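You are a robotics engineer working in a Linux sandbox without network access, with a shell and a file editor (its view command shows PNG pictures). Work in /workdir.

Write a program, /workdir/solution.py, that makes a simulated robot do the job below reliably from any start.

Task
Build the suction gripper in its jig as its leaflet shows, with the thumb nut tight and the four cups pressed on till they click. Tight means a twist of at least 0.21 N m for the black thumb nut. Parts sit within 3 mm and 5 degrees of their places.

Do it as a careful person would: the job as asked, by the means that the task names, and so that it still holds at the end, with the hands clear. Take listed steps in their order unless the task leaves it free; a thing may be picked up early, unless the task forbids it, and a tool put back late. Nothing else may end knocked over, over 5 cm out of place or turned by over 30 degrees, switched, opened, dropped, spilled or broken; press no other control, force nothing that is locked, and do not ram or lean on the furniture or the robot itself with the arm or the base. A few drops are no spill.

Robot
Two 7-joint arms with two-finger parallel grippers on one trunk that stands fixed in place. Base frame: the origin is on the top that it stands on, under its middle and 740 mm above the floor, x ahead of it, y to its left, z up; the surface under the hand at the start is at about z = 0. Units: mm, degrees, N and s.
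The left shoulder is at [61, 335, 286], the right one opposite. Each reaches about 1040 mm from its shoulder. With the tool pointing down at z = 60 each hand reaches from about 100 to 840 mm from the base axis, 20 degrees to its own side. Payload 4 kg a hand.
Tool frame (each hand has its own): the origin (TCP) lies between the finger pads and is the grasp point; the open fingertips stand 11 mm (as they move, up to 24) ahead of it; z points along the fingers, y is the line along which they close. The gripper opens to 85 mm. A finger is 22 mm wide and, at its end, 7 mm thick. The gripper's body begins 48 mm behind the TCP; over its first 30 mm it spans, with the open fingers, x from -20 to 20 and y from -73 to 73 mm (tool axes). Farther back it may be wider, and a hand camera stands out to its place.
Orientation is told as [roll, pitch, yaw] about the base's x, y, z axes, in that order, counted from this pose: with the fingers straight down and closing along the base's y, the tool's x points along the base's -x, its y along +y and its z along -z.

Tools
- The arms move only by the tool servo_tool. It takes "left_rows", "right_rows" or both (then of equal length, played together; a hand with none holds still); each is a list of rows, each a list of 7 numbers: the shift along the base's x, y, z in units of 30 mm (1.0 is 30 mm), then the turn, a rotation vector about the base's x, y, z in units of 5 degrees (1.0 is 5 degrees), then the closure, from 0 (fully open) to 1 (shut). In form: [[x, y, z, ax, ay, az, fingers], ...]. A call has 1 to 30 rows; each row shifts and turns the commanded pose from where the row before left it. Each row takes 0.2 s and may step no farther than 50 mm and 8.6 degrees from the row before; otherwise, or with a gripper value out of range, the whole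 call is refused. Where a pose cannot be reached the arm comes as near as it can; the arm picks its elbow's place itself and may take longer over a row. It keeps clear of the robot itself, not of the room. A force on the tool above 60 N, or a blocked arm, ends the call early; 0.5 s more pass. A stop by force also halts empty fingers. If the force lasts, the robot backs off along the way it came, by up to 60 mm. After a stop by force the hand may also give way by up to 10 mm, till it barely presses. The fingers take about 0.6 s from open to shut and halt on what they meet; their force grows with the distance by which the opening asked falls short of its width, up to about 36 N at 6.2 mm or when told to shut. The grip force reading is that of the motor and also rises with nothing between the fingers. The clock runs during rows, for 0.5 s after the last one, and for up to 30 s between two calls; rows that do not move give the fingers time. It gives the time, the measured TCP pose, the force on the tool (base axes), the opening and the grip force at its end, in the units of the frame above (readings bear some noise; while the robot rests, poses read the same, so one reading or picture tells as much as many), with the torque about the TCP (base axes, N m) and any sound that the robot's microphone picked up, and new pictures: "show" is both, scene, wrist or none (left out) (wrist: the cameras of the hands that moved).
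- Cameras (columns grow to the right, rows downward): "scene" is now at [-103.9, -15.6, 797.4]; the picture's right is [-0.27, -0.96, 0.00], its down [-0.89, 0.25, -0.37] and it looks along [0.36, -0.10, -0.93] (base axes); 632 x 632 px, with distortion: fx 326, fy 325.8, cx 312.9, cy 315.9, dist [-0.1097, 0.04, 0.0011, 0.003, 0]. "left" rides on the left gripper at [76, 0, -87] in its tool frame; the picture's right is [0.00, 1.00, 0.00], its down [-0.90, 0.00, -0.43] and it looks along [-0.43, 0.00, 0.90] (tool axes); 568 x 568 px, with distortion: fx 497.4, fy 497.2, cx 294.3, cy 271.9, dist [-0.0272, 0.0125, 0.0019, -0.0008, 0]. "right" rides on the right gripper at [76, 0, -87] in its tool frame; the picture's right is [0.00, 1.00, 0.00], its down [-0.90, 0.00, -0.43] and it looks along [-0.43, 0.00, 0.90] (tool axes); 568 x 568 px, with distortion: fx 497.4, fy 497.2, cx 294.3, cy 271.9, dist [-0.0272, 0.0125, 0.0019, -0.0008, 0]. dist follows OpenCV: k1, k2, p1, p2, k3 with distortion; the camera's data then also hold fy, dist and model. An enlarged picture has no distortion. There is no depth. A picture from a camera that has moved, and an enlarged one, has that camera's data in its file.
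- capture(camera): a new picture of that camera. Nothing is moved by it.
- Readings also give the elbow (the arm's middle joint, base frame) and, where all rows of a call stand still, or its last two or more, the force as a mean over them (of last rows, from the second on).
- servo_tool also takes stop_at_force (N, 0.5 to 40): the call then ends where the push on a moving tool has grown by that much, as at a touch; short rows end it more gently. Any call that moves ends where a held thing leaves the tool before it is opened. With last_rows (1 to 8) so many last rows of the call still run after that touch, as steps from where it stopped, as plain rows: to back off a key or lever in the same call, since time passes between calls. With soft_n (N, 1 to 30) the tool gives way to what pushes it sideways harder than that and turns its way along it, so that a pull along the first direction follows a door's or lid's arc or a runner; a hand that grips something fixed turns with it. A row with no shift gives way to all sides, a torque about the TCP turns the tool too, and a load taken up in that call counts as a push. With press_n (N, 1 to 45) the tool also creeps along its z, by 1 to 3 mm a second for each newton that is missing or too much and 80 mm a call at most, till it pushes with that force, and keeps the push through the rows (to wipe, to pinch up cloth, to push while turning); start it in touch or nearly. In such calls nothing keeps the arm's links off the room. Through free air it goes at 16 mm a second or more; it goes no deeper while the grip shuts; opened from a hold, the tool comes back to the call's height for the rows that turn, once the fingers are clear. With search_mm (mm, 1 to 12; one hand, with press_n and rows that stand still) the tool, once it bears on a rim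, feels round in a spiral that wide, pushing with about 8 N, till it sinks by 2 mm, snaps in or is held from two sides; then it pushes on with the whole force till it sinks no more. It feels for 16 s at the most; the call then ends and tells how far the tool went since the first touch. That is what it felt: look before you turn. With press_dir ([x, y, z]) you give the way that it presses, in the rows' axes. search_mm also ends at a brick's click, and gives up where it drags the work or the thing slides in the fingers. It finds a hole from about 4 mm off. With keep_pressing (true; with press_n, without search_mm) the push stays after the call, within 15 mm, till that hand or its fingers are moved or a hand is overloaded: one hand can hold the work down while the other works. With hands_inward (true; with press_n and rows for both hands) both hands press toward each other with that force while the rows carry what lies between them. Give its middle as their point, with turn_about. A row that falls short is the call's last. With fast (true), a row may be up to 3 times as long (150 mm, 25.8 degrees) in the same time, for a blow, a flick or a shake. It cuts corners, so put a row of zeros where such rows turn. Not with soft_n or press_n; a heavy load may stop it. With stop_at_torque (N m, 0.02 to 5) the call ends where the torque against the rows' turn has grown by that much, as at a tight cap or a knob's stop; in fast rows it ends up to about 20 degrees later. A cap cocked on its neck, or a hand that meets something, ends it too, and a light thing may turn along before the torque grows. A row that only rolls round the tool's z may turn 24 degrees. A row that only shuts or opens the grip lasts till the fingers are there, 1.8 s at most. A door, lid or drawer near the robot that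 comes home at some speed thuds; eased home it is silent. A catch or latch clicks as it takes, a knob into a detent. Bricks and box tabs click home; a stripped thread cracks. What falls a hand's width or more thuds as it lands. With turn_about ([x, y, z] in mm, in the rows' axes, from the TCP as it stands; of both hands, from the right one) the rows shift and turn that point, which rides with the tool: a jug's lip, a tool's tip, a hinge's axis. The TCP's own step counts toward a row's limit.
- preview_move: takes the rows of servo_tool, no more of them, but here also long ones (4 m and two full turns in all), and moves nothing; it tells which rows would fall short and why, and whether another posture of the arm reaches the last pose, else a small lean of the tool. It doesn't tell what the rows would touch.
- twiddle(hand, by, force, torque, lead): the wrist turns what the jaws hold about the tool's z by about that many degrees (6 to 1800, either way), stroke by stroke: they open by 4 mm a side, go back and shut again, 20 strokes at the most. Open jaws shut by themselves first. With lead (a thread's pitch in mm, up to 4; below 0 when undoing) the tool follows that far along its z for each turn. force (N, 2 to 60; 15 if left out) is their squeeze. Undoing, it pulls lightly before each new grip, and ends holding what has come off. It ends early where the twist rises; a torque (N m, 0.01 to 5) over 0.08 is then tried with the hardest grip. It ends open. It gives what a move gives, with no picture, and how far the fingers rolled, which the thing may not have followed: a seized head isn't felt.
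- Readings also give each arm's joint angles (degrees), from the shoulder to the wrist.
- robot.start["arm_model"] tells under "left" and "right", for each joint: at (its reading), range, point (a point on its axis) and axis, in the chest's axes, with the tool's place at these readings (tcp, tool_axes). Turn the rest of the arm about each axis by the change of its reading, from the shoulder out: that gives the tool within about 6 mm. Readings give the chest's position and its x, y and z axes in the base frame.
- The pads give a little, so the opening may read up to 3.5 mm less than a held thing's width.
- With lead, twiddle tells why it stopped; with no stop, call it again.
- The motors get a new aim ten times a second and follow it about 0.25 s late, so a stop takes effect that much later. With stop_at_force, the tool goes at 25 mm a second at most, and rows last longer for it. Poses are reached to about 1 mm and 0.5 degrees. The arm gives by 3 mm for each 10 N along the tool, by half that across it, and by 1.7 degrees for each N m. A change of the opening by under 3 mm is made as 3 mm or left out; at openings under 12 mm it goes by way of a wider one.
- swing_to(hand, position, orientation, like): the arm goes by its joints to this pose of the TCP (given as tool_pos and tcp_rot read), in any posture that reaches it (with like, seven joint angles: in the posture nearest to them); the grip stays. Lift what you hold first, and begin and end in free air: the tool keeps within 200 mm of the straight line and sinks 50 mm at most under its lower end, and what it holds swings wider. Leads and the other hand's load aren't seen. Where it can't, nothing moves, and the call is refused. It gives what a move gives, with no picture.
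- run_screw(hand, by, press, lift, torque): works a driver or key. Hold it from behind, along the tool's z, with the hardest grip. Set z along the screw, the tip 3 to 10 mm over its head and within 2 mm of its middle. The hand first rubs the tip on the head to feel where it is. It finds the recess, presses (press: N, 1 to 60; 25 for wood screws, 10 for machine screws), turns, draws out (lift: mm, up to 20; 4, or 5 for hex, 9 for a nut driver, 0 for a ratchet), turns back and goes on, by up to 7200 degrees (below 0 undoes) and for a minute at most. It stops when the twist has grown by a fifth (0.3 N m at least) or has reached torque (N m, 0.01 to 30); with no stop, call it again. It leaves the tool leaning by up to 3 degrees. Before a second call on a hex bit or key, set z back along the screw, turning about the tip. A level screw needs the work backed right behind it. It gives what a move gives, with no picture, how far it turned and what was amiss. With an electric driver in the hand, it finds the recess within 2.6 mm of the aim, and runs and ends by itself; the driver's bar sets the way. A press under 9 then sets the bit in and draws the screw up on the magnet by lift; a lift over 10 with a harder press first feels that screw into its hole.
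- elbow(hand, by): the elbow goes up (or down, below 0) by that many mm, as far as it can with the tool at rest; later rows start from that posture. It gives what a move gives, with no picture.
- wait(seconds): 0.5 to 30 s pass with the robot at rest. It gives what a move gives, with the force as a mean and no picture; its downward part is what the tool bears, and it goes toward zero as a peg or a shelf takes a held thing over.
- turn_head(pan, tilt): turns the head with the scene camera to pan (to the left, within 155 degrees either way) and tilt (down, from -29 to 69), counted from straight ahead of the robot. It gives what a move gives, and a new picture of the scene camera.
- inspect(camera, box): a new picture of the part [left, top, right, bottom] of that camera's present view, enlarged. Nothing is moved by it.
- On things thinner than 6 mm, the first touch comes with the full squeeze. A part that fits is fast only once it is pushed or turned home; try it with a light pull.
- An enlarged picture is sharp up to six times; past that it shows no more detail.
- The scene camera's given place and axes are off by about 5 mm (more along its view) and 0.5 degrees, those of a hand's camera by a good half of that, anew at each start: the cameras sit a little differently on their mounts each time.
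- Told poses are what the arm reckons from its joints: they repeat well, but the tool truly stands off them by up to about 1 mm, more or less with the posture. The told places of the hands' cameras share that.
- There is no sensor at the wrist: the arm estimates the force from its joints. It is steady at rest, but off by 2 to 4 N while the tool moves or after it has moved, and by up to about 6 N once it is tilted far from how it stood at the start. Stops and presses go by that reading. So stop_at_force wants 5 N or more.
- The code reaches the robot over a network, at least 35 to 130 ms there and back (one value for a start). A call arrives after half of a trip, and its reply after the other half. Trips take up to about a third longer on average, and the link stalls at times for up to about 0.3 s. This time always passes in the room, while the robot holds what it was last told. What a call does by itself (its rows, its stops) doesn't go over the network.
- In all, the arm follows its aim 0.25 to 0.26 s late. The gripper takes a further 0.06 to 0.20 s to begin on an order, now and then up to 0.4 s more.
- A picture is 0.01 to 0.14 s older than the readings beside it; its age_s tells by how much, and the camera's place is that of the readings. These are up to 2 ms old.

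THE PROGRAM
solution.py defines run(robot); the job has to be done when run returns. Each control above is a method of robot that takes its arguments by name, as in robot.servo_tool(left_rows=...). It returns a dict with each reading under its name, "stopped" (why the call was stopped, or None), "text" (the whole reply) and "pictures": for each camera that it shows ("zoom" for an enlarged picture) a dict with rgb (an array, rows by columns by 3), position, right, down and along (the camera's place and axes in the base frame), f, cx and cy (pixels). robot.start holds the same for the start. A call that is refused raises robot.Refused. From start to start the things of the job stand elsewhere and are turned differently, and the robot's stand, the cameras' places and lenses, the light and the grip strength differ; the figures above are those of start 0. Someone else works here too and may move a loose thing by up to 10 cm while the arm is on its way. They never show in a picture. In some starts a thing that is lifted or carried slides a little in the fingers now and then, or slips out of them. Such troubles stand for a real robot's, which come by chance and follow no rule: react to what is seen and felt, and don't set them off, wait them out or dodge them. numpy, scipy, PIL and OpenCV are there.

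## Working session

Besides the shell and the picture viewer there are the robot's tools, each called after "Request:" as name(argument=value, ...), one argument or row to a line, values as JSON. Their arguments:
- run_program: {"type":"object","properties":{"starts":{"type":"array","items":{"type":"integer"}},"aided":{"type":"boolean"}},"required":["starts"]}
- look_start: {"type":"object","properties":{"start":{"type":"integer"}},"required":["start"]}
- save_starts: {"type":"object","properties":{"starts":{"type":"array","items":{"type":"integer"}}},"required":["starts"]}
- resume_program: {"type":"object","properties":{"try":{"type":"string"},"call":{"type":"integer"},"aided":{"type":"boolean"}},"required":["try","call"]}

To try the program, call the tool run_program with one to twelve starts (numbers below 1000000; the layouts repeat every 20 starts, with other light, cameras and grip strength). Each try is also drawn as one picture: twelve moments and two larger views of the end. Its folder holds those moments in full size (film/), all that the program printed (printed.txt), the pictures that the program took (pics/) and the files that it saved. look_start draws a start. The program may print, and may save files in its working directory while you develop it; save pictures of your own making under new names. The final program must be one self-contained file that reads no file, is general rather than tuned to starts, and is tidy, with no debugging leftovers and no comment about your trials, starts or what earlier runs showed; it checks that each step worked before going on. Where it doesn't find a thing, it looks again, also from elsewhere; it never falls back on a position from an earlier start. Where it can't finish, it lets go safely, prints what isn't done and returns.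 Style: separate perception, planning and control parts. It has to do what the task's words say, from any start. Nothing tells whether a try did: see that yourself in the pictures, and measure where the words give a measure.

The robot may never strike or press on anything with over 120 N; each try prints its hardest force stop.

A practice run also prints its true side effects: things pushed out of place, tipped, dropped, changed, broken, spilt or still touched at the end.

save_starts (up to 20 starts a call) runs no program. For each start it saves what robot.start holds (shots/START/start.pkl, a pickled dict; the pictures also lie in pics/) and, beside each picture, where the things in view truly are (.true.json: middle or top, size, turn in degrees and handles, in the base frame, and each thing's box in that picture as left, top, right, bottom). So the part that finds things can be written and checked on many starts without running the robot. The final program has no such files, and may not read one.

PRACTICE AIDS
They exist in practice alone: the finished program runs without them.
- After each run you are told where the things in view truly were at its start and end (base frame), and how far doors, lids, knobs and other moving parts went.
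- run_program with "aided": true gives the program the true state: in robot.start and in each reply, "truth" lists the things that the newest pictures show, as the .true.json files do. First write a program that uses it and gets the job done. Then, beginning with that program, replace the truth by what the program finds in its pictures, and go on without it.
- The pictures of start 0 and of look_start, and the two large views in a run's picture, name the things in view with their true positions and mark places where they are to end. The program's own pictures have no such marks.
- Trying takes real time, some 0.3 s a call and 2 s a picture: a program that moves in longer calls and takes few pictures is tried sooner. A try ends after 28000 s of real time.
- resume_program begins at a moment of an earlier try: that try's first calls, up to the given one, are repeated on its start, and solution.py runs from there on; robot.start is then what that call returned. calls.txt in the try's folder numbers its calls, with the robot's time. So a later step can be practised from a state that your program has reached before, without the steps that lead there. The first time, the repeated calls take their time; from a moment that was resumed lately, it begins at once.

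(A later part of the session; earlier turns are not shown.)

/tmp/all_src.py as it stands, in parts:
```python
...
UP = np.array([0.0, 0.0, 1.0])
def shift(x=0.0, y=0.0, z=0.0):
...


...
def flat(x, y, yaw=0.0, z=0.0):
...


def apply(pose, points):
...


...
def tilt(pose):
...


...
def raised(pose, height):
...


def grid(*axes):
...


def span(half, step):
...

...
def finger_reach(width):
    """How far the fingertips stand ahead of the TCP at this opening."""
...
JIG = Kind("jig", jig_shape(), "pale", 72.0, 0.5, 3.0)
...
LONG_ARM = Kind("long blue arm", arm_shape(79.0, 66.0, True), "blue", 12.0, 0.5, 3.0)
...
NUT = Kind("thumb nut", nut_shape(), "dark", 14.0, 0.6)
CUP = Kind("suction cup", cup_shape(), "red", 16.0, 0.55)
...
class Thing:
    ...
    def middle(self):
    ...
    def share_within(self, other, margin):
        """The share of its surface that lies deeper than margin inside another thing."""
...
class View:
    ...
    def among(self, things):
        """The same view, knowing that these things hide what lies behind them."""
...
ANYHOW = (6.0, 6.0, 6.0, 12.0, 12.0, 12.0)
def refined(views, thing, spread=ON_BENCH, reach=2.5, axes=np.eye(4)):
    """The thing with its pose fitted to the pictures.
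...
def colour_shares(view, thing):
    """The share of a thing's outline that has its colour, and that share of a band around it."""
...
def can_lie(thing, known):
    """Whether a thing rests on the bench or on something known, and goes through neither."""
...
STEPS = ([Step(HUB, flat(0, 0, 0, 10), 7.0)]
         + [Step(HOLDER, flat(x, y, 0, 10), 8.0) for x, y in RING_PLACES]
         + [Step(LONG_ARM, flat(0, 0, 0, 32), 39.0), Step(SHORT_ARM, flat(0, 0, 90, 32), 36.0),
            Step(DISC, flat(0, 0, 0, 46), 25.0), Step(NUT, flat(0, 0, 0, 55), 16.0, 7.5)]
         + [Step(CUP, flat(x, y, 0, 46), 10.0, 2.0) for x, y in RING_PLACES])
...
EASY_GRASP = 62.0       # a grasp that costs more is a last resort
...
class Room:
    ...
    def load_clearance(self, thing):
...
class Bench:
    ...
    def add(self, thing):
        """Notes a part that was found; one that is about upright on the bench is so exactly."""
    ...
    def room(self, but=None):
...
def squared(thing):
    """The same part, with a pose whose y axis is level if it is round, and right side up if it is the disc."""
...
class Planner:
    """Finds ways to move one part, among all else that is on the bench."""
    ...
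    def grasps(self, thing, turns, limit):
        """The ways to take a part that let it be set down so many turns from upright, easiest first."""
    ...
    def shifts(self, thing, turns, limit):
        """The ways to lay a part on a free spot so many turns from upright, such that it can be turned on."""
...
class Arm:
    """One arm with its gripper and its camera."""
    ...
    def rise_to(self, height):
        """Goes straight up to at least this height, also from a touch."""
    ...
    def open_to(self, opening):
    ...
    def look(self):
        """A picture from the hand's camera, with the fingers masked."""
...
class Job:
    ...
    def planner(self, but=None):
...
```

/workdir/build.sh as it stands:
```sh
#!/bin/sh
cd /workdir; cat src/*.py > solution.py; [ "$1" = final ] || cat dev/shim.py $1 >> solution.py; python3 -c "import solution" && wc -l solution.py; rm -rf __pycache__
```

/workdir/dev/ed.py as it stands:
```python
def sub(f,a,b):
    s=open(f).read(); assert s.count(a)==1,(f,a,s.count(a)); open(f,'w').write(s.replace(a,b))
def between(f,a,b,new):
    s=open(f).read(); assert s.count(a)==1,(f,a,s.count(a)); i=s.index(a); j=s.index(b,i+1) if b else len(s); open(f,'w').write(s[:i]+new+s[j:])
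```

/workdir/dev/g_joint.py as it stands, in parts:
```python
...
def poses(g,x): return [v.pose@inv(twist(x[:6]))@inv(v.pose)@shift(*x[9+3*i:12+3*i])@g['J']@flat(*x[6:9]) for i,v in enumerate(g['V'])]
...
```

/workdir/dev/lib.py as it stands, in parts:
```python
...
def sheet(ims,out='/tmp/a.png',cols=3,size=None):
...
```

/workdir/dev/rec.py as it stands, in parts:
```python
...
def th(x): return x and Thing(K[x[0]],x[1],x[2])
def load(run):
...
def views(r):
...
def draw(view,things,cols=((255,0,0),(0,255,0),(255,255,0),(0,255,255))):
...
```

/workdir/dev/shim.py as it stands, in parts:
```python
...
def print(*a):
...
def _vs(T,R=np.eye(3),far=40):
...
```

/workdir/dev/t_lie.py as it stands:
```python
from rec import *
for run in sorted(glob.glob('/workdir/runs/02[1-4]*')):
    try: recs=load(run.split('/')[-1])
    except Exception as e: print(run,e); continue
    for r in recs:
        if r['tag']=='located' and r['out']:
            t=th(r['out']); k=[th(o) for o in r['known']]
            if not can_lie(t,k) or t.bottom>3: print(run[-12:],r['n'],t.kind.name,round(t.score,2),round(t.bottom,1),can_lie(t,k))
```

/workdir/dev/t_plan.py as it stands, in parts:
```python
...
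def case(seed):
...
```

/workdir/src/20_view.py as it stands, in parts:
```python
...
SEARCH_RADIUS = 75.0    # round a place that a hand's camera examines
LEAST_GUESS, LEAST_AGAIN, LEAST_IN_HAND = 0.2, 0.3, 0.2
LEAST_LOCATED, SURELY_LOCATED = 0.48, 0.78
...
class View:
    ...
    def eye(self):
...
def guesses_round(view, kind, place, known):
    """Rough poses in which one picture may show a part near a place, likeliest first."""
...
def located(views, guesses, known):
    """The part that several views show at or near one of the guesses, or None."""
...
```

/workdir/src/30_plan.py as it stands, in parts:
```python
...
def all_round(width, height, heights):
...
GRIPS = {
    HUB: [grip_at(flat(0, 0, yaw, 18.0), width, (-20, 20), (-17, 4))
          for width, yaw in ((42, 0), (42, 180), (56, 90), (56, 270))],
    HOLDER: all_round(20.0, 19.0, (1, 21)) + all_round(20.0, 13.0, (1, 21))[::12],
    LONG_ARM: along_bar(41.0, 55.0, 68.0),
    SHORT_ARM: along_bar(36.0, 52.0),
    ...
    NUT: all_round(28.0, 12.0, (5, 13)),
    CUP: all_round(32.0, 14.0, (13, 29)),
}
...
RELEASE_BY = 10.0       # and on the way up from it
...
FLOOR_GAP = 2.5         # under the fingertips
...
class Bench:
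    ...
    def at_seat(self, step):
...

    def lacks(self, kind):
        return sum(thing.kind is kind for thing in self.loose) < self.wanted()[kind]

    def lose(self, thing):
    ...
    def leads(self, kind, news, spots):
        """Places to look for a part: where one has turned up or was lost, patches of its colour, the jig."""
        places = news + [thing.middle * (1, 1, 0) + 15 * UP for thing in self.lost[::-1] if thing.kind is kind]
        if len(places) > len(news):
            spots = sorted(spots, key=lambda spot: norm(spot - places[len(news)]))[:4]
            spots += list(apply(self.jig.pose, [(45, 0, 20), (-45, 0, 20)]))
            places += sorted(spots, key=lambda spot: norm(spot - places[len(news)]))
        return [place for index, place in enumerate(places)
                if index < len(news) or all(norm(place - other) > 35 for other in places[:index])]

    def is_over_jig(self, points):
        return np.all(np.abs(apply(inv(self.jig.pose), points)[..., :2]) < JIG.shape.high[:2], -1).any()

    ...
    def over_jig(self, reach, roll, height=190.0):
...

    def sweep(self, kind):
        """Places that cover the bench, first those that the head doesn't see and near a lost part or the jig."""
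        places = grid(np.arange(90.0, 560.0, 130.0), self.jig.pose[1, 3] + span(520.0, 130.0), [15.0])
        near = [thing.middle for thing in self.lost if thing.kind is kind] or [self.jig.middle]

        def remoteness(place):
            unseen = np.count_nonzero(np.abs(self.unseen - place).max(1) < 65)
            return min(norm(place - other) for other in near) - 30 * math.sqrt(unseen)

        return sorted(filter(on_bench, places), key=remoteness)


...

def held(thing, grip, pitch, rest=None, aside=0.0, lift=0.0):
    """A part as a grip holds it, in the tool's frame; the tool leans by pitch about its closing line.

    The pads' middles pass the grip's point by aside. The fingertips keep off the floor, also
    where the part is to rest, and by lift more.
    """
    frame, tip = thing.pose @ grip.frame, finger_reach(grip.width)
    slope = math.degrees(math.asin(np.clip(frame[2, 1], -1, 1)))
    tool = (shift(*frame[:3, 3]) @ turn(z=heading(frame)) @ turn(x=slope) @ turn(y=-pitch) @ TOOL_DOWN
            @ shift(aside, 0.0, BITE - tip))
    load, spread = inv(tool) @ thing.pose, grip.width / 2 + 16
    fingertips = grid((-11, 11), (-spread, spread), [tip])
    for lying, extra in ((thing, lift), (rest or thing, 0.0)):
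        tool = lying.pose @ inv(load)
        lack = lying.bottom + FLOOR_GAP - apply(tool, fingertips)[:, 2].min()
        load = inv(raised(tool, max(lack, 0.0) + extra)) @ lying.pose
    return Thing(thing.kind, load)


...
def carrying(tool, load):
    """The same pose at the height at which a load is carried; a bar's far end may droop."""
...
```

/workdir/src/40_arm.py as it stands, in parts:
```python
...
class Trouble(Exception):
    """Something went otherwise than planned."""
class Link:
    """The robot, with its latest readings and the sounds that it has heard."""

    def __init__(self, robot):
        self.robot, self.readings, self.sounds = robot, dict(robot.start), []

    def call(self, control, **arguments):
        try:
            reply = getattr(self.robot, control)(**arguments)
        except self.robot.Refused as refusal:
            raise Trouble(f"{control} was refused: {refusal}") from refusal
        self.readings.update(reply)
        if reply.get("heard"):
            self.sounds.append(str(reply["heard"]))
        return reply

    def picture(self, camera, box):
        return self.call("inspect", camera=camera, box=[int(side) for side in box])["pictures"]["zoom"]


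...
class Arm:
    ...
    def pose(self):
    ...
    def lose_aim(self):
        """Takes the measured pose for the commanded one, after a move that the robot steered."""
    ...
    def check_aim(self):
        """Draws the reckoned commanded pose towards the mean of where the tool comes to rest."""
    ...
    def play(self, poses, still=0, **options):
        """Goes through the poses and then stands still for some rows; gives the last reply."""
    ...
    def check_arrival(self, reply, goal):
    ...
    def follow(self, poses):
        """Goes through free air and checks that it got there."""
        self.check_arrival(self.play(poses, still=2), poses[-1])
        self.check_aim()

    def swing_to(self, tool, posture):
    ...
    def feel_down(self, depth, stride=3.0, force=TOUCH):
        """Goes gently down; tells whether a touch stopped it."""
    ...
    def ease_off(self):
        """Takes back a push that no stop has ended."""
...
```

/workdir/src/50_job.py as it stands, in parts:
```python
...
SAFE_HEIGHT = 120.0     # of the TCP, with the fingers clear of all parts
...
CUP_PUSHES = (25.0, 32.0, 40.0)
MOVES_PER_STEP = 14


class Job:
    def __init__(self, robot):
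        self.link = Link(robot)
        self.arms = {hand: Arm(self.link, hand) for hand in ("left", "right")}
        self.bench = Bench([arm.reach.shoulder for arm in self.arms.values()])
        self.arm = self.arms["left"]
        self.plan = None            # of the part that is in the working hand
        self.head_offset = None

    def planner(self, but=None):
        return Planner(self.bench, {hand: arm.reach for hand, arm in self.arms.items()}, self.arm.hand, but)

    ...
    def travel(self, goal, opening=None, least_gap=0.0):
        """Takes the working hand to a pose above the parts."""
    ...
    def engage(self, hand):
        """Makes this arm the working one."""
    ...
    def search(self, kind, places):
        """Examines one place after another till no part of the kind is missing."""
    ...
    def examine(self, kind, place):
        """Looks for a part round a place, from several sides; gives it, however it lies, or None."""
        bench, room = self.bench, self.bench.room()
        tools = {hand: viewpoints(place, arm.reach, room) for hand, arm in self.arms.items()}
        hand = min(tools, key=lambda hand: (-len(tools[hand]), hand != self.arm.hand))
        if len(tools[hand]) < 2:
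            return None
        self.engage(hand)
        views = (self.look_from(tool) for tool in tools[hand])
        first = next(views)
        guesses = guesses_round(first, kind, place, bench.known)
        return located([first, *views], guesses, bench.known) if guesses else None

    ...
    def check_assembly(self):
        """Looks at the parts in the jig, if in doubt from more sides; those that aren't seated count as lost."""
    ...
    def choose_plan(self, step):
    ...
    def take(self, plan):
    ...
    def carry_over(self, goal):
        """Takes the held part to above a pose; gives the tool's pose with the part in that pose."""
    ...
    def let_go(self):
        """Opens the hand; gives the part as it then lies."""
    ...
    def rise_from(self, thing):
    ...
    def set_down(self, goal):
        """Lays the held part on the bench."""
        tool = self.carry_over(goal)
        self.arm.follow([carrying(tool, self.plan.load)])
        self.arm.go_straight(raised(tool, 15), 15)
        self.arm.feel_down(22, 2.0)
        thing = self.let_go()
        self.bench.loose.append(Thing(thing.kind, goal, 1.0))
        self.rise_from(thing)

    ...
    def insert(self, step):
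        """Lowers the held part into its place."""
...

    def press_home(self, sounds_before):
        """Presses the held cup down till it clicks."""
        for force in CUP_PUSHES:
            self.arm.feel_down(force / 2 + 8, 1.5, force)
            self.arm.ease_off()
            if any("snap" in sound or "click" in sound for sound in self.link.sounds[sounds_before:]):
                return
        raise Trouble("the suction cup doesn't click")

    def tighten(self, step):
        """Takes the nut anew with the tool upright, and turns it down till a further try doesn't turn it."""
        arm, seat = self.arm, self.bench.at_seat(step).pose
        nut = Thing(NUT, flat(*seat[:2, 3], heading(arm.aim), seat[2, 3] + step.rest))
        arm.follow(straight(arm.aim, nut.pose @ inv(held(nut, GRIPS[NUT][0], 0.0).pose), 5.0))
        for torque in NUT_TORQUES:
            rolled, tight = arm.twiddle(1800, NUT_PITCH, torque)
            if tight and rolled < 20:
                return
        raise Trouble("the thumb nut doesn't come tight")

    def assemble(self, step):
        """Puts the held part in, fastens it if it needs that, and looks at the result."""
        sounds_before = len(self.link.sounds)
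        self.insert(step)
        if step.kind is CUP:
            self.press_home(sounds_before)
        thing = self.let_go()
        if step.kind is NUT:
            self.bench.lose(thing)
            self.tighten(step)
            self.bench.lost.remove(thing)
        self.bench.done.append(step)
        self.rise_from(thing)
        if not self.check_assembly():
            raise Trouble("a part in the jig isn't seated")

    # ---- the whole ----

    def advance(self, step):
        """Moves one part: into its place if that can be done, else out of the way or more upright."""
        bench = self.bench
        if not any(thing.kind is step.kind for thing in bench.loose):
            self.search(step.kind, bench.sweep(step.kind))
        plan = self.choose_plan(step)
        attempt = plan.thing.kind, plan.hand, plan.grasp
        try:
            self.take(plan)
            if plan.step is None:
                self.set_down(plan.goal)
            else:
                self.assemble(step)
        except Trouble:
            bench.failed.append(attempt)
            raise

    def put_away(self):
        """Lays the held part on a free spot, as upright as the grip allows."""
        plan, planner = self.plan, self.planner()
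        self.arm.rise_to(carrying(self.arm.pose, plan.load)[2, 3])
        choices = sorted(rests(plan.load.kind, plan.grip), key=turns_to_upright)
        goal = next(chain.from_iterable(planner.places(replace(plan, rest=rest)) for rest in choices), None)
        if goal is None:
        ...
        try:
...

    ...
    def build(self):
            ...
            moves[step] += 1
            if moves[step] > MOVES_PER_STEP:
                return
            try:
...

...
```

```bash
cd /workdir; python3 - <<'EOF'
import sys; sys.path.insert(0,'dev')
from ed import *
f='src/20_view.py'
sub(f,"LEAST_GUESS, LEAST_AGAIN, LEAST_IN_HAND = 0.2, 0.3, 0.2","LEAST_GUESS, LEAST_AGAIN, LEAST_IN_HAND = 0.2, 0.3, 0.31")
f='src/30_plan.py'
sub(f,"CUP: all_round(32.0, 14.0, (13, 29)),","CUP: all_round(32.0, 18.0, (13, 29)),")
sub(f,'''        places = news + [thing.middle * (1, 1, 0) + 15 * UP for thing in self.lost[::-1] if thing.kind is kind]
        if len(places) > len(news):
            spots = sorted(spots, key=lambda spot: norm(spot - places[len(news)]))[:4]
            spots += list(apply(self.jig.pose, [(45, 0, 20), (-45, 0, 20)]))
''','''        places = news + [thing.middle * (1, 1, 0) + 15 * UP for thing in self.lost[::-1] if thing.kind is kind]
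        if len(places) > len(news):
            spots = sorted(spots, key=lambda spot: norm(spot - places[len(news)]))[:4]
            spots += list(apply(self.jig.pose, [(45, 0, 20), (-45, 0, 20), (0, 0, 60)]))
''')
sub(f,'''    def is_over_jig(self, points):''','''    def lost_at(self, kind, place):
        return [thing for thing in self.lost if thing.kind is kind and norm((thing.middle - place)[:2]) < 20]

    def on_its_pin(self, step):
        """The loose part, if there is one, that sits on the stud or pin to which a step fastens it."""
        for thing in self.loose:
            miss = thing.middle - self.at_seat(step).middle
            if thing.kind is step.kind and tilt(thing.pose) < 10 and norm(miss[:2]) < 3 and miss[2] < step.rest + 3:
                return thing
        return None

    def is_over_jig(self, points):''')
sub(f,'''    def sweep(self, kind):
        """Places that cover the bench, first those that the head doesn't see and near a lost part or the jig."""
        places = grid(np.arange(90.0, 560.0, 130.0), self.jig.pose[1, 3] + span(520.0, 130.0), [15.0])
''','''    def sweep(self, kind, stagger):
        """Places that cover the bench, first those that the head doesn't see and near a lost part or the jig."""
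        places = grid(np.arange(90.0, 560.0, 130.0), self.jig.pose[1, 3] + span(520.0, 130.0), [15.0])
        places[:, :2] += stagger
''')
sub(f,'''def held(thing, grip, pitch, rest=None, aside=0.0, lift=0.0):''','''def tip_height(tool, width):
    """How far the fingertips are above the bench, also once they have let go of something this wide."""
    spread = width / 2 + 16
    return apply(tool, grid((-11, 11), (-spread, spread), [finger_reach(width)]))[:, 2].min()


def held(thing, grip, pitch, rest=None, aside=0.0, lift=0.0):''')
sub(f,'''    load, spread = inv(tool) @ thing.pose, grip.width / 2 + 16
    fingertips = grid((-11, 11), (-spread, spread), [tip])
''','''    load = inv(tool) @ thing.pose
''')
sub(f,"lack = lying.bottom + FLOOR_GAP - apply(tool, fingertips)[:, 2].min()","lack = lying.bottom + FLOOR_GAP - tip_height(tool, grip.width)")
f='src/40_arm.py'
sub(f,'''    """The robot, with its latest readings and the sounds that it has heard."""

    def __init__(self, robot):
        self.robot, self.readings, self.sounds = robot, dict(robot.start), []
''','''    """The robot with its latest readings; it keeps a click that it hears in mind."""

    def __init__(self, robot):
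        self.robot, self.readings, self.heard_click = robot, dict(robot.start), False
''')
sub(f,'''        if reply.get("heard"):
            self.sounds.append(str(reply["heard"]))
''','''        self.heard_click |= any(sound in str(reply.get("heard")) for sound in ("snap", "click"))
''')
sub(f,'''        self.check_arrival(self.play(poses, still=2), poses[-1])
        self.check_aim()
''','''        goal, was_unsure = poses[-1], self.aim_checks == 1
        reply = self.play(poses, still=2)
        if was_unsure and not reply["stopped"] and 2.5 < norm((self.pose - goal)[:3, 3]) < 15:
            self.lose_aim()
            reply = self.play([goal], still=2)
        self.check_arrival(reply, goal)
        self.check_aim()
''')
f='src/50_job.py'
sub(f,"MOVES_PER_STEP = 14\n","MOVES_PER_STEP = 14\nSWEEP_STAGGERS = (0.0, 65.0)    # of the searches of the whole bench that may fail\n")
sub(f,'''        self.head_offset = None

''','''        self.head_offset = None
        self.vain_sweeps = 0

''')
sub(f,'''        guesses = guesses_round(first, kind, place, bench.known)
''','''        guesses = guesses_round(first, kind, place, bench.known) + bench.lost_at(kind, place)
''')
sub(f,'''        tool = self.carry_over(goal)
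        self.arm.follow([carrying(tool, self.plan.load)])
''','''        tool = self.carry_over(goal)
        tool = raised(tool, max(-tip_height(tool, self.arm.width), 0.0))
        self.arm.follow([carrying(tool, self.plan.load)])
''')
between(f,"    def press_home(self, sounds_before):","    def tighten(self, step):",'''    def press_home(self):
        """Presses the held cup down till it clicks."""
        for force in CUP_PUSHES:
            self.arm.feel_down(force / 2 + 8, 1.5, force)
            self.arm.ease_off()
            if self.link.heard_click:
                return
        raise Trouble("the suction cup doesn't click")

''')
between(f,"    def assemble(self, step):","    def put_away(self):",'''    def assemble(self, step):
        """Puts the held part in."""
        self.link.heard_click = False
        self.insert(step)
        if step.kind is CUP:
            self.press_home()
        self.finish(step, self.let_go())

    def finish(self, step, thing):
        """With the open hand over a part in its place: tightens it if it is the nut, and looks at the result."""
        if step.kind is NUT:
            self.bench.lose(thing)
            self.tighten(step)
            self.bench.lost.remove(thing)
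        self.bench.done.append(step)
        self.link.heard_click = False
        self.rise_from(thing)
        if not self.check_assembly():
            raise Trouble("a part in the jig isn't seated")

    def take_up_again(self, step, thing):
        """Finishes a step whose part already holds on to the others, and so must not be lifted."""
        self.engage(self.arm.hand)
        self.travel(self.bench.over_jig(self.arm.reach, 0.0, SAFE_HEIGHT), GRIPS[NUT][0].width + RELEASE_BY)
        self.bench.loose.remove(thing)
        self.finish(step, thing)

    # ---- the whole ----

    def advance(self, step):
        """Moves one part: into its place if that can be done, else out of the way or more upright."""
        bench = self.bench
        if not bench.has_loose(step.kind):
            self.search(step.kind, bench.sweep(step.kind, SWEEP_STAGGERS[self.vain_sweeps]))
            self.vain_sweeps += not bench.has_loose(step.kind)
        fitted = bench.on_its_pin(step)
        if fitted is not None and (step.kind is NUT or step.kind is CUP and self.link.heard_click):
            self.take_up_again(step, fitted)
        else:
            self.carry_out(self.choose_plan(step))

    def carry_out(self, plan):
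        attempt = plan.thing.kind, plan.hand, plan.grasp
        try:
            self.take(plan)
            if plan.step is None:
                self.set_down(plan.goal)
            else:
                self.assemble(plan.step)
        except Trouble:
            self.bench.failed.append(attempt)
            raise

''')
sub(f,"            if moves[step] > MOVES_PER_STEP:\n","            if moves[step] > MOVES_PER_STEP or self.vain_sweeps == len(SWEEP_STAGGERS):\n")
f='src/30_plan.py'
sub(f,'''    def lacks(self, kind):''','''    def has_loose(self, kind):
        return any(thing.kind is kind for thing in self.loose)

    def lacks(self, kind):''')
EOF
cat > dev/t_nut.py <<'EOF'
from rec import *
recs=load('029_start31')
L=[r for r in recs if r['tag']=='located'][2:5]
sv=pickle.load(open(sorted(glob.glob('/workdir/runs/029_start31/survey*.pkl'))[0],'rb'))
for r in L:
    vs=views(r); k=[th(o) for o in r['known']]
    lost=Thing(NUT,flat(318.3,-100.1,0,62.1))
    g=guesses_round(vs[0],NUT,r['place'],k); t=located(vs,g+[lost],k)
    print(r['n'],r['place'],t and (t.score,t.middle,tilt(t.pose)))
    g=guesses_round(vs[0],NUT,np.array([320,-100,60.]),k); t=located(vs,g,k)
    print('   level 60',t and (t.score,t.middle,tilt(t.pose)))
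EOF
cd dev; python3 t_nut.py
```

```text
299 [318.92 -56.59  20.  ] None
   level 60 None
320 [ 319.1  -146.59   20.  ] None
   level 60 None
340 [ 588.66 -208.63    7.  ] NoneTraceback (most recent call last):
  File "/workdir/dev/t_nut.py", line 10, in <module>
    g=guesses_round(vs[0],NUT,np.array([320,-100,60.]),k); t=located(vs,g,k)
                                                             ~~~~~~~^^^^^^^^
  File "/tmp/all_src.py", line 739, in located
    kind = guesses[0].kind
           ~~~~~~~^^^
IndexError: list index out of range
```

```bash
cd /workdir/dev; cat > t_nut.py <<'EOF'
from rec import *
recs=load('029_start31')
r=[r for r in recs if r['tag']=='located'][1]
vs=views(r); k=[th(o) for o in r['known']]
lost=Thing(NUT,flat(318.3,-100.1,0,62.1))
t=refined([v.among(k) for v in vs],lost,ANYHOW,3.); print(r['n'],r['place'],t.score,t.middle,tilt(t.pose),[colour_shares(v,t) for v in vs],can_lie(t,k),[(o.kind.name,t.share_within(o,2),o.share_within(t,2),t.share_within(o,-4)) for o in k[1:9]])
sheet([draw(v,[t]) for v in vs],size=500)
t=located(vs,[lost],k); print(t and (t.score,t.middle,tilt(t.pose)))
EOF
python3 t_nut.py
```

```text
282 [ 318.16 -100.67   15.  ] 0.7132941259397798 [ 318.97 -101.17   69.5 ] 1.1542351529728934 [[np.float64(0.9718875502008032), np.float64(0.2989269289729177)], [np.float64(0.9716251074806534), np.float64(0.24356223175965666)], [np.float64(0.967397576457011), np.float64(0.21797631862217437)]] False [('hub', np.float64(0.0), np.float64(0.0), np.float64(0.0)), ('cup holder', np.float64(0.0), np.float64(0.0), np.float64(0.0)), ('cup holder', np.float64(0.0), np.float64(0.0), np.float64(0.0)), ('cup holder', np.float64(0.0), np.float64(0.0), np.float64(0.0)), ('cup holder', np.float64(0.0), np.float64(0.0), np.float64(0.0)), ('long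 blue arm', np.float64(0.0), np.float64(0.0), np.float64(0.0)), ('short black arm', np.float64(0.0), np.float64(0.0), np.float64(0.0)), ('clamp disc', np.float64(0.0), np.float64(0.0), np.float64(0.0))]
None
```

View /tmp/a.png

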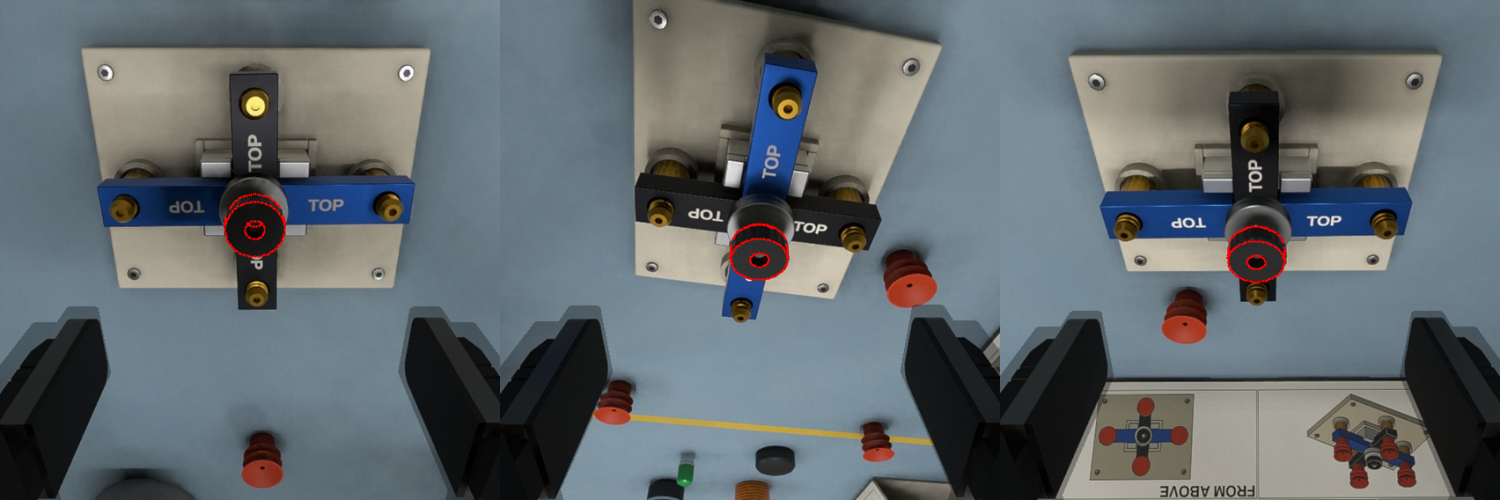

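```bash
cd /workdir; python3 - <<'EOF'
import sys; sys.path.insert(0,'dev')
from ed import *
f='src/20_view.py'
between(f,"def can_lie(thing, known):","def located(",'''def can_lie(thing, known):
    """Whether a thing rests on the bench or on something known, and is in the place of neither."""
    is_borne = thing.bottom < 4.0
    for other in known:
        is_twin = other.kind is thing.kind and norm(other.middle - thing.middle) < 6
        swallows = other.share_within(thing, 2.0) > (0.4 if thing.kind is CUP else 0.03)    # a cup takes a pin
        if is_twin or swallows or thing.share_within(other, 2.0) > 0.03:
            return False
        is_borne |= thing.share_within(other, -4.0) + other.share_within(thing, -4.0) > 0
    return is_borne and thing.bottom > -3.0


''')
EOF
cd dev; python3 t_nut.py | tail -1; python3 t_lie.py; cat > t_lie2.py <<'EOF'
from rec import *
J=Thing(JIG,np.eye(4))
for i,s in enumerate(STEPS):
    known=[J]+[Thing(o.kind,o.seat) for o in STEPS[:i]]
    print(s.kind.name,[int(can_lie(Thing(s.kind,shift(dx,0,h)@s.seat),known)) for h in (0,s.rest,s.entry/2,s.entry) for dx in (0,1.5)])
EOF
python3 t_lie2.py
```

```text
(np.float64(0.7137291386297958), array([ 318.95, -101.18,   69.45]), 1.6018011352990902)
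/023_start12 298 cup holder 0.53 11.3 True
/023_start12 317 long blue arm 0.65 12.5 True
/023_start12 743 suction cup 0.67 9.8 True
/023_start13 502 long blue arm 0.68 13.0 True
/023_start13 551 long blue arm 0.81 10.4 True
hub [1, 1, 1, 1, 1, 1, 1, 1]
cup holder [1, 1, 1, 1, 1, 1, 1, 1]
cup holder [1, 1, 1, 1, 1, 1, 1, 1]
cup holder [1, 1, 1, 1, 1, 1, 1, 1]
cup holder [1, 1, 1, 1, 1, 1, 1, 1]
long blue arm [1, 1, 1, 1, 1, 1, 1, 1]
short black arm [1, 1, 1, 1, 1, 1, 0, 0]
clamp disc [1, 1, 1, 1, 1, 1, 1, 1]
thumb nut [1, 1, 1, 1, 1, 1, 1, 1]
suction cup [1, 1, 1, 1, 1, 1, 1, 1]
suction cup [1, 1, 1, 1, 1, 1, 1, 1]
suction cup [1, 1, 1, 1, 1, 1, 1, 1]
suction cup [1, 1, 1, 1, 1, 1, 1, 1]
```

```bash
cd /workdir; cat dev/xturn.py; cat dev/xdrop.py; cat dev/t_plan.py
```

```text
# turns parts over and back
_TURNS=[(SHORT_ARM,(1,2,1,0)),(HOLDER,(1,0)),(CUP,(1,2,1,0)),(NUT,(1,2,1,0)),(LONG_ARM,(1,2,1,0)),(HUB,(1,0))]
def _build(self):
    b=self.bench; self.recover(); self.survey()
    for kind,seq in _TURNS:
        for turns in seq:
            for attempt in range(3):
                try:
                    c=sorted([t for t in b.loose if t.kind is kind],key=lambda t:-turns_to_upright(t))
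                    if not c: print('NONE LEFT'); break
                    t=c[0]; t.pose=squared(t).pose
                    if turns_to_upright(t)==turns: break
                    want=turns if abs(turns-turns_to_upright(t))==1 else 1
                    plan=next(chain(*[self.planner(t).shifts(t,want,l) for l in (EASY_GRASP,math.inf)]),None)
                    if plan is None: print('NO PLAN',kind.name,want); break
                    self.take(plan); self.set_down(plan.goal)
                    self.arm.look(); print('SET',kind.name,_vs(b.loose[-1],far=120))
                except Trouble as e:
                    print('TROUBLE',e); self.recover(); self.survey()
    b.done=list(STEPS)
Job.build=_build


# drops parts on purpose, tilted, somewhere on the way
_co0=Job.carry_over
_rng=None; _DROP=dict(p=0.4,most=7); _drops=[0]
def _co(self,goal):
    global _rng
    arm,plan=self.arm,self.plan
    if _rng is None: _rng=np.random.default_rng(int(abs(self.bench.jig.pose[1,3])*1000)+int(_tm.time())%1000)
    if plan.step is not None and _drops[0]<_DROP['most'] and _rng.random()<_DROP['p'] and not getattr(plan,'tried',0):
        _drops[0]+=1
        poses=arm.reach.glide(arm.aim,carrying(goal@inv(plan.load.pose),plan.load),arm.posture[6]); k=int(len(poses)*max(_rng.uniform(-.6,1.1),0))
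        if k: arm.follow(poses[:k])
        here=arm.aim; room=self.bench.room()
        for _ in range(20):
            t=here@turn(y=_rng.uniform(-45,45)*(.3 if plan.load.kind in BARS else 1))@turn(x=_rng.uniform(-15,15))
            if arm.reach.strain(t)<20 and room.hand_clearance(t,60)>15: break
        else: t=here
        arm.go_straight(t); L=plan.load.moved(t); print('DROP',plan.load.kind.name,_r(L.middle,0),'tilt',round(tilt(L.pose)))
        arm.open_to(plan.grip.width+25); arm.go_straight(here); arm.shut()
        raise Trouble('dropped on purpose')
    plan.tried=1
    return _co0(self,goal)
Job.carry_over=_co
from t_bias import *
from multiprocessing import Pool
SH=[(60,330,285.8),(60,-330,285.8)]; R={'left':Reach(SH[0]),'right':Reach(SH[1])}
K={k.name:k for k in KN.values()}
pit=lambda T:round(math.degrees(math.asin(np.clip(-T[2,0],-1,1))))
FS=[sorted(glob.glob(r+'/survey*.pkl'),key=lambda f:int(f.split('survey')[-1][:-4]))[0] for r in sorted(glob.glob('/workdir/runs/0[12][0-9]_*')) if glob.glob(r+'/survey*.pkl') and r.split('/')[-1][:3]>='017']
def bench(f):
    D=pickle.load(open(f,'rb'))
    b=Bench(SH); b.jig=Thing(JIG,D['jig']); b.clutter=D['clutter']; b.loose=[Thing(K[x[0]],x[1],.7) for x in D['loose']]; return b
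def show(p): return f"{p.thing.kind.name[-4:]} {p.hand[0]} w{p.grip.width:.0f} o{p.opening-p.grip.width:.0f} c{contact(p.load,p.grip):.0f} p{pit(p.grasp)}>{pit(p.goal@inv(p.load.pose))} "+('seat' if p.step else f"t{tilt(p.goal):.0f}")
ATT={HOLDER:[turn(y=90)],CUP:[turn(y=90),turn(y=180)],HUB:[turn(y=90),turn(x=90)],NUT:[turn(y=90),turn(y=180)],DISC:[turn(y=180)],SHORT_ARM:[turn(x=90),turn(x=180)],LONG_ARM:[turn(x=90),turn(x=180)]}
def case(seed):
    rng=np.random.default_rng(seed); b=bench(FS[rng.integers(len(FS))]); n=rng.integers(13); s=STEPS[n]
    for st in STEPS[:n]:
        c=[t for t in b.loose if t.kind is st.kind]
        if c: b.loose.remove(c[0])
        b.done.append(st)
    c=[t for t in b.loose if t.kind is s.kind]
    if not c: return None
    o=c[0]; b.loose.remove(o); room=b.room()
    if len(c)>1: keep=c[1:]; b.clutter=np.vstack([b.clutter]+[k.skin for k in keep]); b.loose=[t for t in b.loose if t not in keep]
    while True:
        u=max(rng.uniform(-.6,1),0); p=o.middle[:2]*(1-u)+u*b.jig.pose[:2,3]+rng.normal(0,40,2)
        t=Thing(s.kind,flat(*p,rng.uniform(0,360))@ATT[s.kind][rng.integers(len(ATT[s.kind]))]); t=t.moved(shift(z=-t.bottom))
        if b.is_over_jig(t.skin): t=t.moved(shift(z=10.2))
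        if room.load_clearance(t)>3 and not any(t.share_within(k,0)>0 for k in b.known): break
    b.loose.append(t); out=f'{seed} {s.kind.name} {t.middle.round()} tilt {tilt(t.pose):.0f}:'; t0=time.time(); n=0
    for n in range(7):
        P=next((p for x in b.to_move(s.kind) for p in Planner(b,R,'left',x).ways(x,s)),None)
        if not P: out+=' STUCK'; break
        r=R[P.hand]; st=b.over_jig(r,0); g=look_pose(P.grasp)
        g1=b.route(r,st,r.posture(st),g,P.opening)[1]
        b.loose.remove(P.thing); a=carrying(P.grasp,P.load); g2=b.route(r,a,r.posture(a),carrying(P.goal@inv(P.load.pose),P.load),P.grip.width,P.load)[1]; b.loose.append(P.thing)
        out+=' | '+show(P)+(f' GAP{g1:.0f},{g2:.0f}' if min(g1,g2)<8 else '')
        if P.step: break
        P.thing.pose=P.goal
    else: out+=' LOOP'
    return out+f' {time.time()-t0:.0f}s'
if __name__=='__main__':
    a,b=int(sys.argv[1]),int(sys.argv[2])
    with Pool(8) as p: res=[r for r in p.map(case,range(a,b),1) if r]
    for r in res:
        if '-a' in sys.argv or any(w in r for w in('STUCK','LOOP','GAP')): print(r)
    print(len(res),Counter(r.count('|') for r in res))
```

```bash
cd /workdir; cat > dev/xfast.py <<'EOF'


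# troubles while fastening; a cup and the long bar are first laid upside down
_once=set()
def _first(k):
    new=k not in _once; _once.add(k); return new
_tw0=Arm.twiddle
def _tw(self,*a):
    r=_tw0(self,*a)
    if _first('tw'): raise Trouble('injected while tightening')
    return r
Arm.twiddle=_tw
_ph0=Job.press_home
def _ph(self):
    _ph0(self)
    if _first('ph'):
        self.arm.open_to(45); self.arm.rise_to(130); raise Trouble('injected after the click')
Job.press_home=_ph
_ad0=Job.advance
def _ad(self,step):
    b=self.bench
    if (step.kind is LONG_ARM or step is STEPS[-1]) and _first(step):
        for want in (1,2):
            t=[t for t in b.loose if t.kind is step.kind][0]; t.pose=squared(t).pose
            plan=next(chain(*[self.planner(t).shifts(t,want,l) for l in (EASY_GRASP,math.inf)]),None)
            if plan is None: print('NO PLAN',want); break
            self.carry_out(plan); self.arm.look(); print('SET',_vs(b.loose[-1],far=120))
        raise Trouble('turned over')
    _ad0(self,step)
Job.advance=_ad
EOF
./build.sh dev/xfast.py
```

```text
2289 solution.py
```

Request:
run_program(
  starts=[31,13],
  aided=true,
)

```text
start 31: the program ran to its end; ended at 1531 s after 725 calls; force stops 0; side effects: none; picture: runs/032_start31/film.png
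truly, at the start (base frame, mm): gripper hub middle [367.0, 196.0, 31.0], turned 25.0 degrees; brass cup holder middle [259.0, -262.0, 23.0], turned -175.0 degrees; brass cup holder middle [320.0, -242.0, 23.0], turned -146.0 degrees; brass cup holder middle [445.0, -304.0, 23.0], turned 44.0 degrees; brass cup holder middle [477.0, -235.0, 23.0], turned -173.0 degrees; long blue arm middle [142.0, 9.0, 7.0], turned 180.0 degrees; short black arm middle [393.0, 85.0, 7.0], turned 26.0 degrees; clamp disc middle [249.0, 67.0, 5.0], turned -89.0 degrees; black thumb nut middle [416.0, -245.0, 7.0], turned -108.0 degrees; red suction cup middle [95.0, -105.0, 15.0], turned -70.0 degrees; red suction cup middle [430.0, -152.0, 15.0], turned 3.0 degrees; red suction cup middle [232.0, -351.0, 15.0], turned -168.0 degrees; red suction cup middle [494.0, -386.0, 15.0], turned 105.0 degrees; gripper leaflet middle [634.0, -100.0, 133.0], turned -90.0 degrees; black top cover middle [405.0, -470.0, 9.0], turned 180.0 degrees; green light insert middle [305.0, -490.0, 16.0], turned 180.0 degrees
truly, at the end (base frame, mm): gripper hub middle [320.0, -100.0, 41.0], turned 90.0 degrees; brass cup holder middle [320.0, -34.0, 33.0], turned -158.0 degrees; brass cup holder middle [320.0, -166.0, 33.0], turned -138.0 degrees; brass cup holder middle [370.0, -100.0, 33.0], turned 75.0 degrees; brass cup holder middle [270.0, -100.0, 33.0], turned -143.0 degrees; long blue arm middle [320.0, -100.0, 39.0], turned 90.0 degrees; short black arm middle [320.0, -100.0, 39.0], turned 0.0 degrees; clamp disc middle [321.0, -100.0, 50.0], turned -88.0 degrees; black thumb nut middle [320.0, -100.0, 62.0], turned -110.0 degrees; red suction cup middle [320.0, -34.0, 62.0], turned -39.0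 degrees; red suction cup middle [270.0, -100.0, 62.0], turned 18.0 degrees; red suction cup middle [320.0, -166.0, 62.0], turned -153.0 degrees; red suction cup middle [370.0, -100.0, 62.0], turned 143.0 degrees; orange lens middle [395.0, -570.0, 26.0], turned 180.0 degrees; black terminal base middle [285.0, -580.0, 21.0], turned 180.0 degrees; green light insert middle [305.0, -490.0, 16.0], turned 180.0 degrees

start 13: the program ran to its end; ended at 1468 s after 713 calls; force stops 0; side effects: none; picture: runs/032_start13/film.png
truly, at the start (base frame, mm): gripper hub middle [273.0, 173.0, 31.0], turned 62.0 degrees; brass cup holder middle [365.0, -231.0, 23.0], turned -153.0 degrees; brass cup holder middle [195.0, -260.0, 23.0], turned 14.0 degrees; brass cup holder middle [484.0, -172.0, 23.0], turned 89.0 degrees; brass cup holder middle [308.0, -268.0, 23.0], turned -82.0 degrees; long blue arm middle [404.0, 255.0, 7.0], turned 120.0 degrees; short black arm middle [393.0, 124.0, 7.0], turned 160.0 degrees; clamp disc middle [266.0, 286.0, 5.0], turned 33.0 degrees; black thumb nut middle [170.0, -37.0, 7.0], turned -75.0 degrees; red suction cup middle [396.0, -132.0, 15.0], turned -150.0 degrees; red suction cup middle [166.0, 42.0, 15.0], turned 107.0 degrees; red suction cup middle [330.0, -150.0, 15.0], turned -157.0 degrees; red suction cup middle [147.0, -124.0, 15.0], turned 43.0 degrees; black top cover middle [405.0, -370.0, 9.0], turned 180.0 degrees; gripper leaflet middle [634.0, 0.0, 133.0], turned -90.0 degrees; green light insert middle [305.0, -390.0, 16.0], turned 180.0 degrees
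truly, at the end (base frame, mm): gripper hub middle [320.0, 0.0, 41.0], turned 90.0 degrees; brass cup holder middle [270.0, 0.0, 33.0], turned -124.0 degrees; brass cup holder middle [320.0, 66.0, 33.0], turned 53.0 degrees; brass cup holder middle [370.0, 0.0, 33.0], turned 120.0 degrees; brass cup holder middle [320.0, -66.0, 33.0], turned -56.0 degrees; long blue arm middle [320.0, 0.0, 39.0], turned -90.0 degrees; short black arm middle [320.0, 0.0, 39.0], turned -180.0 degrees; clamp disc middle [321.0, 0.0, 50.0], turned 18.0 degrees; black thumb nut middle [320.0, 0.0, 62.0], turned -117.0 degrees; red suction cup middle [370.0, 0.0, 62.0], turned -143.0 degrees; red suction cup middle [320.0, -66.0, 62.0], turned 77.0 degrees; red suction cup middle [270.0, 0.0, 62.0], turned -171.0 degrees; red suction cup middle [320.0, 66.0, 62.0], turned 73.0 degrees; orange lens middle [395.0, -470.0, 26.0], turned 180.0 degrees; black terminal base middle [285.0, -480.0, 21.0], turned 180.0 degrees; red light insert middle [445.0, -560.0, 16.0], turned 180.0 degrees
```

```bash
cd /workdir; python3 dev/ev.py 032 | cut -c1-160 | awk '/=====/{n=0} {n++; if(n<45) print}'
```

```text
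===== 032_start13
127 TAKE larm [404,256,7] t0 left c91 p30 > t90 p-60
155 SET  Td[1,-1.7,0.1] t90
155 TAKE larm [235,-254,79] t90 left c219 p-50 > t90 p40
192 SET  Td[0,1.3,0.1] t90
192 larm: turned over
225 LOC larm s0.87 [429.9,256.6,10.7] t91 Td[0.1,0.4,0.3] t90
225 TAKE larm [430,257,11] t91 left c227 p30 > t90 p-60
253 TAKE larm [205,-224,79] t90 left c86 p30 > t0 p-60
378 nut: injected while tightening
400 LOC nut s0.64 [320.5,0.6,66.2] t1 Td[-0.5,-0.6,-0.2] t0
433 cup: injected after the click
464 LOC cup s0.78 [319.8,66.1,61.4] t0 Td[0.2,-0.1,0.6] t0
511 TAKE cup [396,-131,15] t0 right c17 p30 > t90 p-60
540 SET  Td[-2,0.3,-0.9] t86
540 TAKE cup [295,256,16] t90 left c11 p40 > t180 p-50
566 HELD cup s0.85 moved[-2.4,0.3,4.3] [0.1,-4.1,0.2] t85.9 Td[0.8,0.1,-2.2] t86
581 SET  Td[1,0.3,-0] t180
581 cup: turned over
612 LOC cup s0.87 [325.9,-254,14.6] t180 Td[0.1,-0,0.4] t180
612 TAKE cup [326,-254,15] t180 right c9 p40 > t90 p-50
642 TAKE cup [385,256,16] t90 left c16 p30 > t0 p-60
676 HELD cup s0.84 moved[-2.1,0.7,1.8] [0,5.2,0.1] t5.1 Td[1.1,-1,0.2] t4
713 cpu 119
===== 032_start31
144 TAKE larm [141,6,7] t0 right c91 p30 > t90 p-60
174 SET  Td[2,-0.5,0.1] t90
174 TAKE larm [355,153,79] t90 right c220 p30 > t90 p-60
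208 SET  Td[2,1.5,0.1] t90
208 larm: turned over
231 LOC larm s0.82 [161.4,153.3,10.9] t90 Td[0.6,1.7,0.1] t90
231 TAKE larm [161,153,11] t90 right c235 p30 > t90 p-60
256 TAKE larm [355,153,79] t90 left c86 p30 > t0 p-60
383 SEARCH GAP [0.2,-0.5,6.8]
387 nut: injected while tightening
409 LOC nut s0.67 [319.2,-101.4,66.6] t1 Td[0.8,1.4,-0.6] t0
441 cup: injected after the click
470 LOC cup s0.73 [319.3,-35.1,61.2] t1 Td[0.7,1.1,0.8] t0
513 TAKE cup [494,-384,15] t0 right c17 p30 > t90 p-60
545 SET  Td[2,0.5,-0.8] t86
545 TAKE cup [400,153,16] t90 left c12 p30 > t180 p-60
571 HELD cup s0.73 moved[-1.6,-0.4,3.2] [0,-4.1,0.2] t86.0 Td[1.1,0.3,-1.9] t87
587 SET  Td[1,0.5,-0] t180
587 cup: turned over
625 LOC cup s0.84 [235.6,-356.5,15.2] t180 Td[0.4,0.5,-0.2] t180
625 TAKE cup [236,-356,15] t180 right c9 p40 > t90 p-50
639 AGAIN cup s0.91 moved[-0.4,0.2,0] Td[3.2,-0.8,-0.2] t180
658 TAKE cup [400,153,16] t90 left c16 p30 > t0 p-60
682 HELD cup s0.69 moved[-1.9,-0.5,3] [-0,4,-0.1] t86.0 Td[0.9,0.8,-1.3] t87
725 cpu 123
```

```bash
cd /workdir/dev; sed -i 's/Pool(8)/Pool(2)/' t_plan.py; python3 -c "import lib"; time OMP_NUM_THREADS=1 timeout 570 python3 t_plan.py 100 330 | cut -c1-200
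```

```text
115 suction cup [ 219. -115.   16.] tilt 90: STUCK 4s
126 hub [-1.  2. 28.] tilt 90: STUCK 1s
156 cup holder [ 150. -298.   10.] tilt 90: STUCK 1s
239 hub [126. 250.  28.] tilt 90: STUCK 1s
247 suction cup [201. -47.  16.] tilt 90: |  cup r w32 o18 c12 p30>-60 t0 GAP6,50 |  cup l w32 o18 c17 p0>0 seat 1s
282 thumb nut [  47. -315.   13.] tilt 90: STUCK 1s
299 suction cup [  87. -294.   15.] tilt 180: STUCK 6s
306 hub [ 74. -58.  21.] tilt 90: STUCK 1s
230 Counter({3: 114, 2: 75, 1: 20, 4: 14, 0: 7})
real	2m51.420s
user	5m37.752s
sys	0m0.795s
```

```bash
cd /workdir/dev; cat t_one.py | head -40
```

```text
from t_plan import *
f=sorted(glob.glob('/workdir/runs/024_start15/survey*.pkl'),key=lambda f:int(f.split('survey')[-1][:-4]))[-1]
b=bench(f); b.done=STEPS[:6]; s=STEPS[6]; t=b.to_move(s.kind)[0]
print([show(p)+f' x{p.load.middle[0]:.0f}' for p in islice(Planner(b,R,'left',t).ways(t,s),3)])
f=sorted(glob.glob('/workdir/runs/024_start14/survey*.pkl'),key=lambda f:int(f.split('survey')[-1][:-4]))[-1]
b=bench(f); r=R['right']; T=shift(53.8,146.5,159.6); T[:3,:3]=Rotation.from_euler('xyz',[0.2,-15,19.9],degrees=True).as_matrix(); T=T@TOOL_DOWN
print([round(b.room().route_clearance(x.poses,85),1) for x in b.routes(r,T,r.posture(T),b.over_jig(r,-100,150))])
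```

```bash
cd /workdir/dev; python3 - <<'EOF'
s=open('t_plan.py').read()
s=s.replace("    b.loose.append(t); out=","    if setup: b.loose.append(t); return b,s,t\n    b.loose.append(t); out=").replace("def case(seed):","def case(seed,setup=False):")
s=s.replace("        if room.load_clearance(t)>3 and","        if min(norm(t.middle[:2]-c)-r for c,r in(((60,330),68),((60,-330),68),((0,0),50)))>0 and t.middle[0]>0 and room.load_clearance(t)>3 and")
open('t_plan.py','w').write(s)
EOF
cat > t_one.py <<'EOF'
from t_plan import *
for seed in map(int,sys.argv[1:]):
    b,s,t=case(seed,True); print(seed,t.kind.name,t.middle.round(),'axis',t.pose[:3,2].round(2),'jig',b.jig.pose[:2,3].round(),len(b.done),'bottom',t.bottom)
    P=Planner(b,R,'left',t); t.pose=squared(t).pose
    print([(k,len(list(P.grasps(t,k,math.inf)))) for k in (0,1)])
    d=norm(P.room.points-t.middle,axis=1); print(P.room.points[d.argmin()].round(),d.min())
EOF
python3 t_one.py 115 156 239 306
```

```text
115 suction cup [ 219. -115.   16.] axis [1. 0. 0.] jig [ 319. -100.] 9 bottom 0.0
[(0, 0), (1, 0)]
[213. -91.  14.] 24.31151519970151
156 cup holder [ 150. -298.   10.] axis [-0.04  1.    0.  ] jig [320.   1.] 1 bottom 0.0
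[(0, 0), (1, 0)]
[ 124. -306.   10.] 27.05634486579175
239 hub [126. 250.  28.] axis [-0.75 -0.66  0.  ] jig [319.  49.] 0 bottom 0.0
[(0, 0), (1, 0)]
[100. 275.  30.] 36.601318038660864
306 hub [ 74. -58.  21.] axis [-0.19 -0.98  0.  ] jig [321. -49.] 0 bottom 0.0
[(0, 0), (1, 0)]
[ 38. -33.  20.] 44.043695407002886
```

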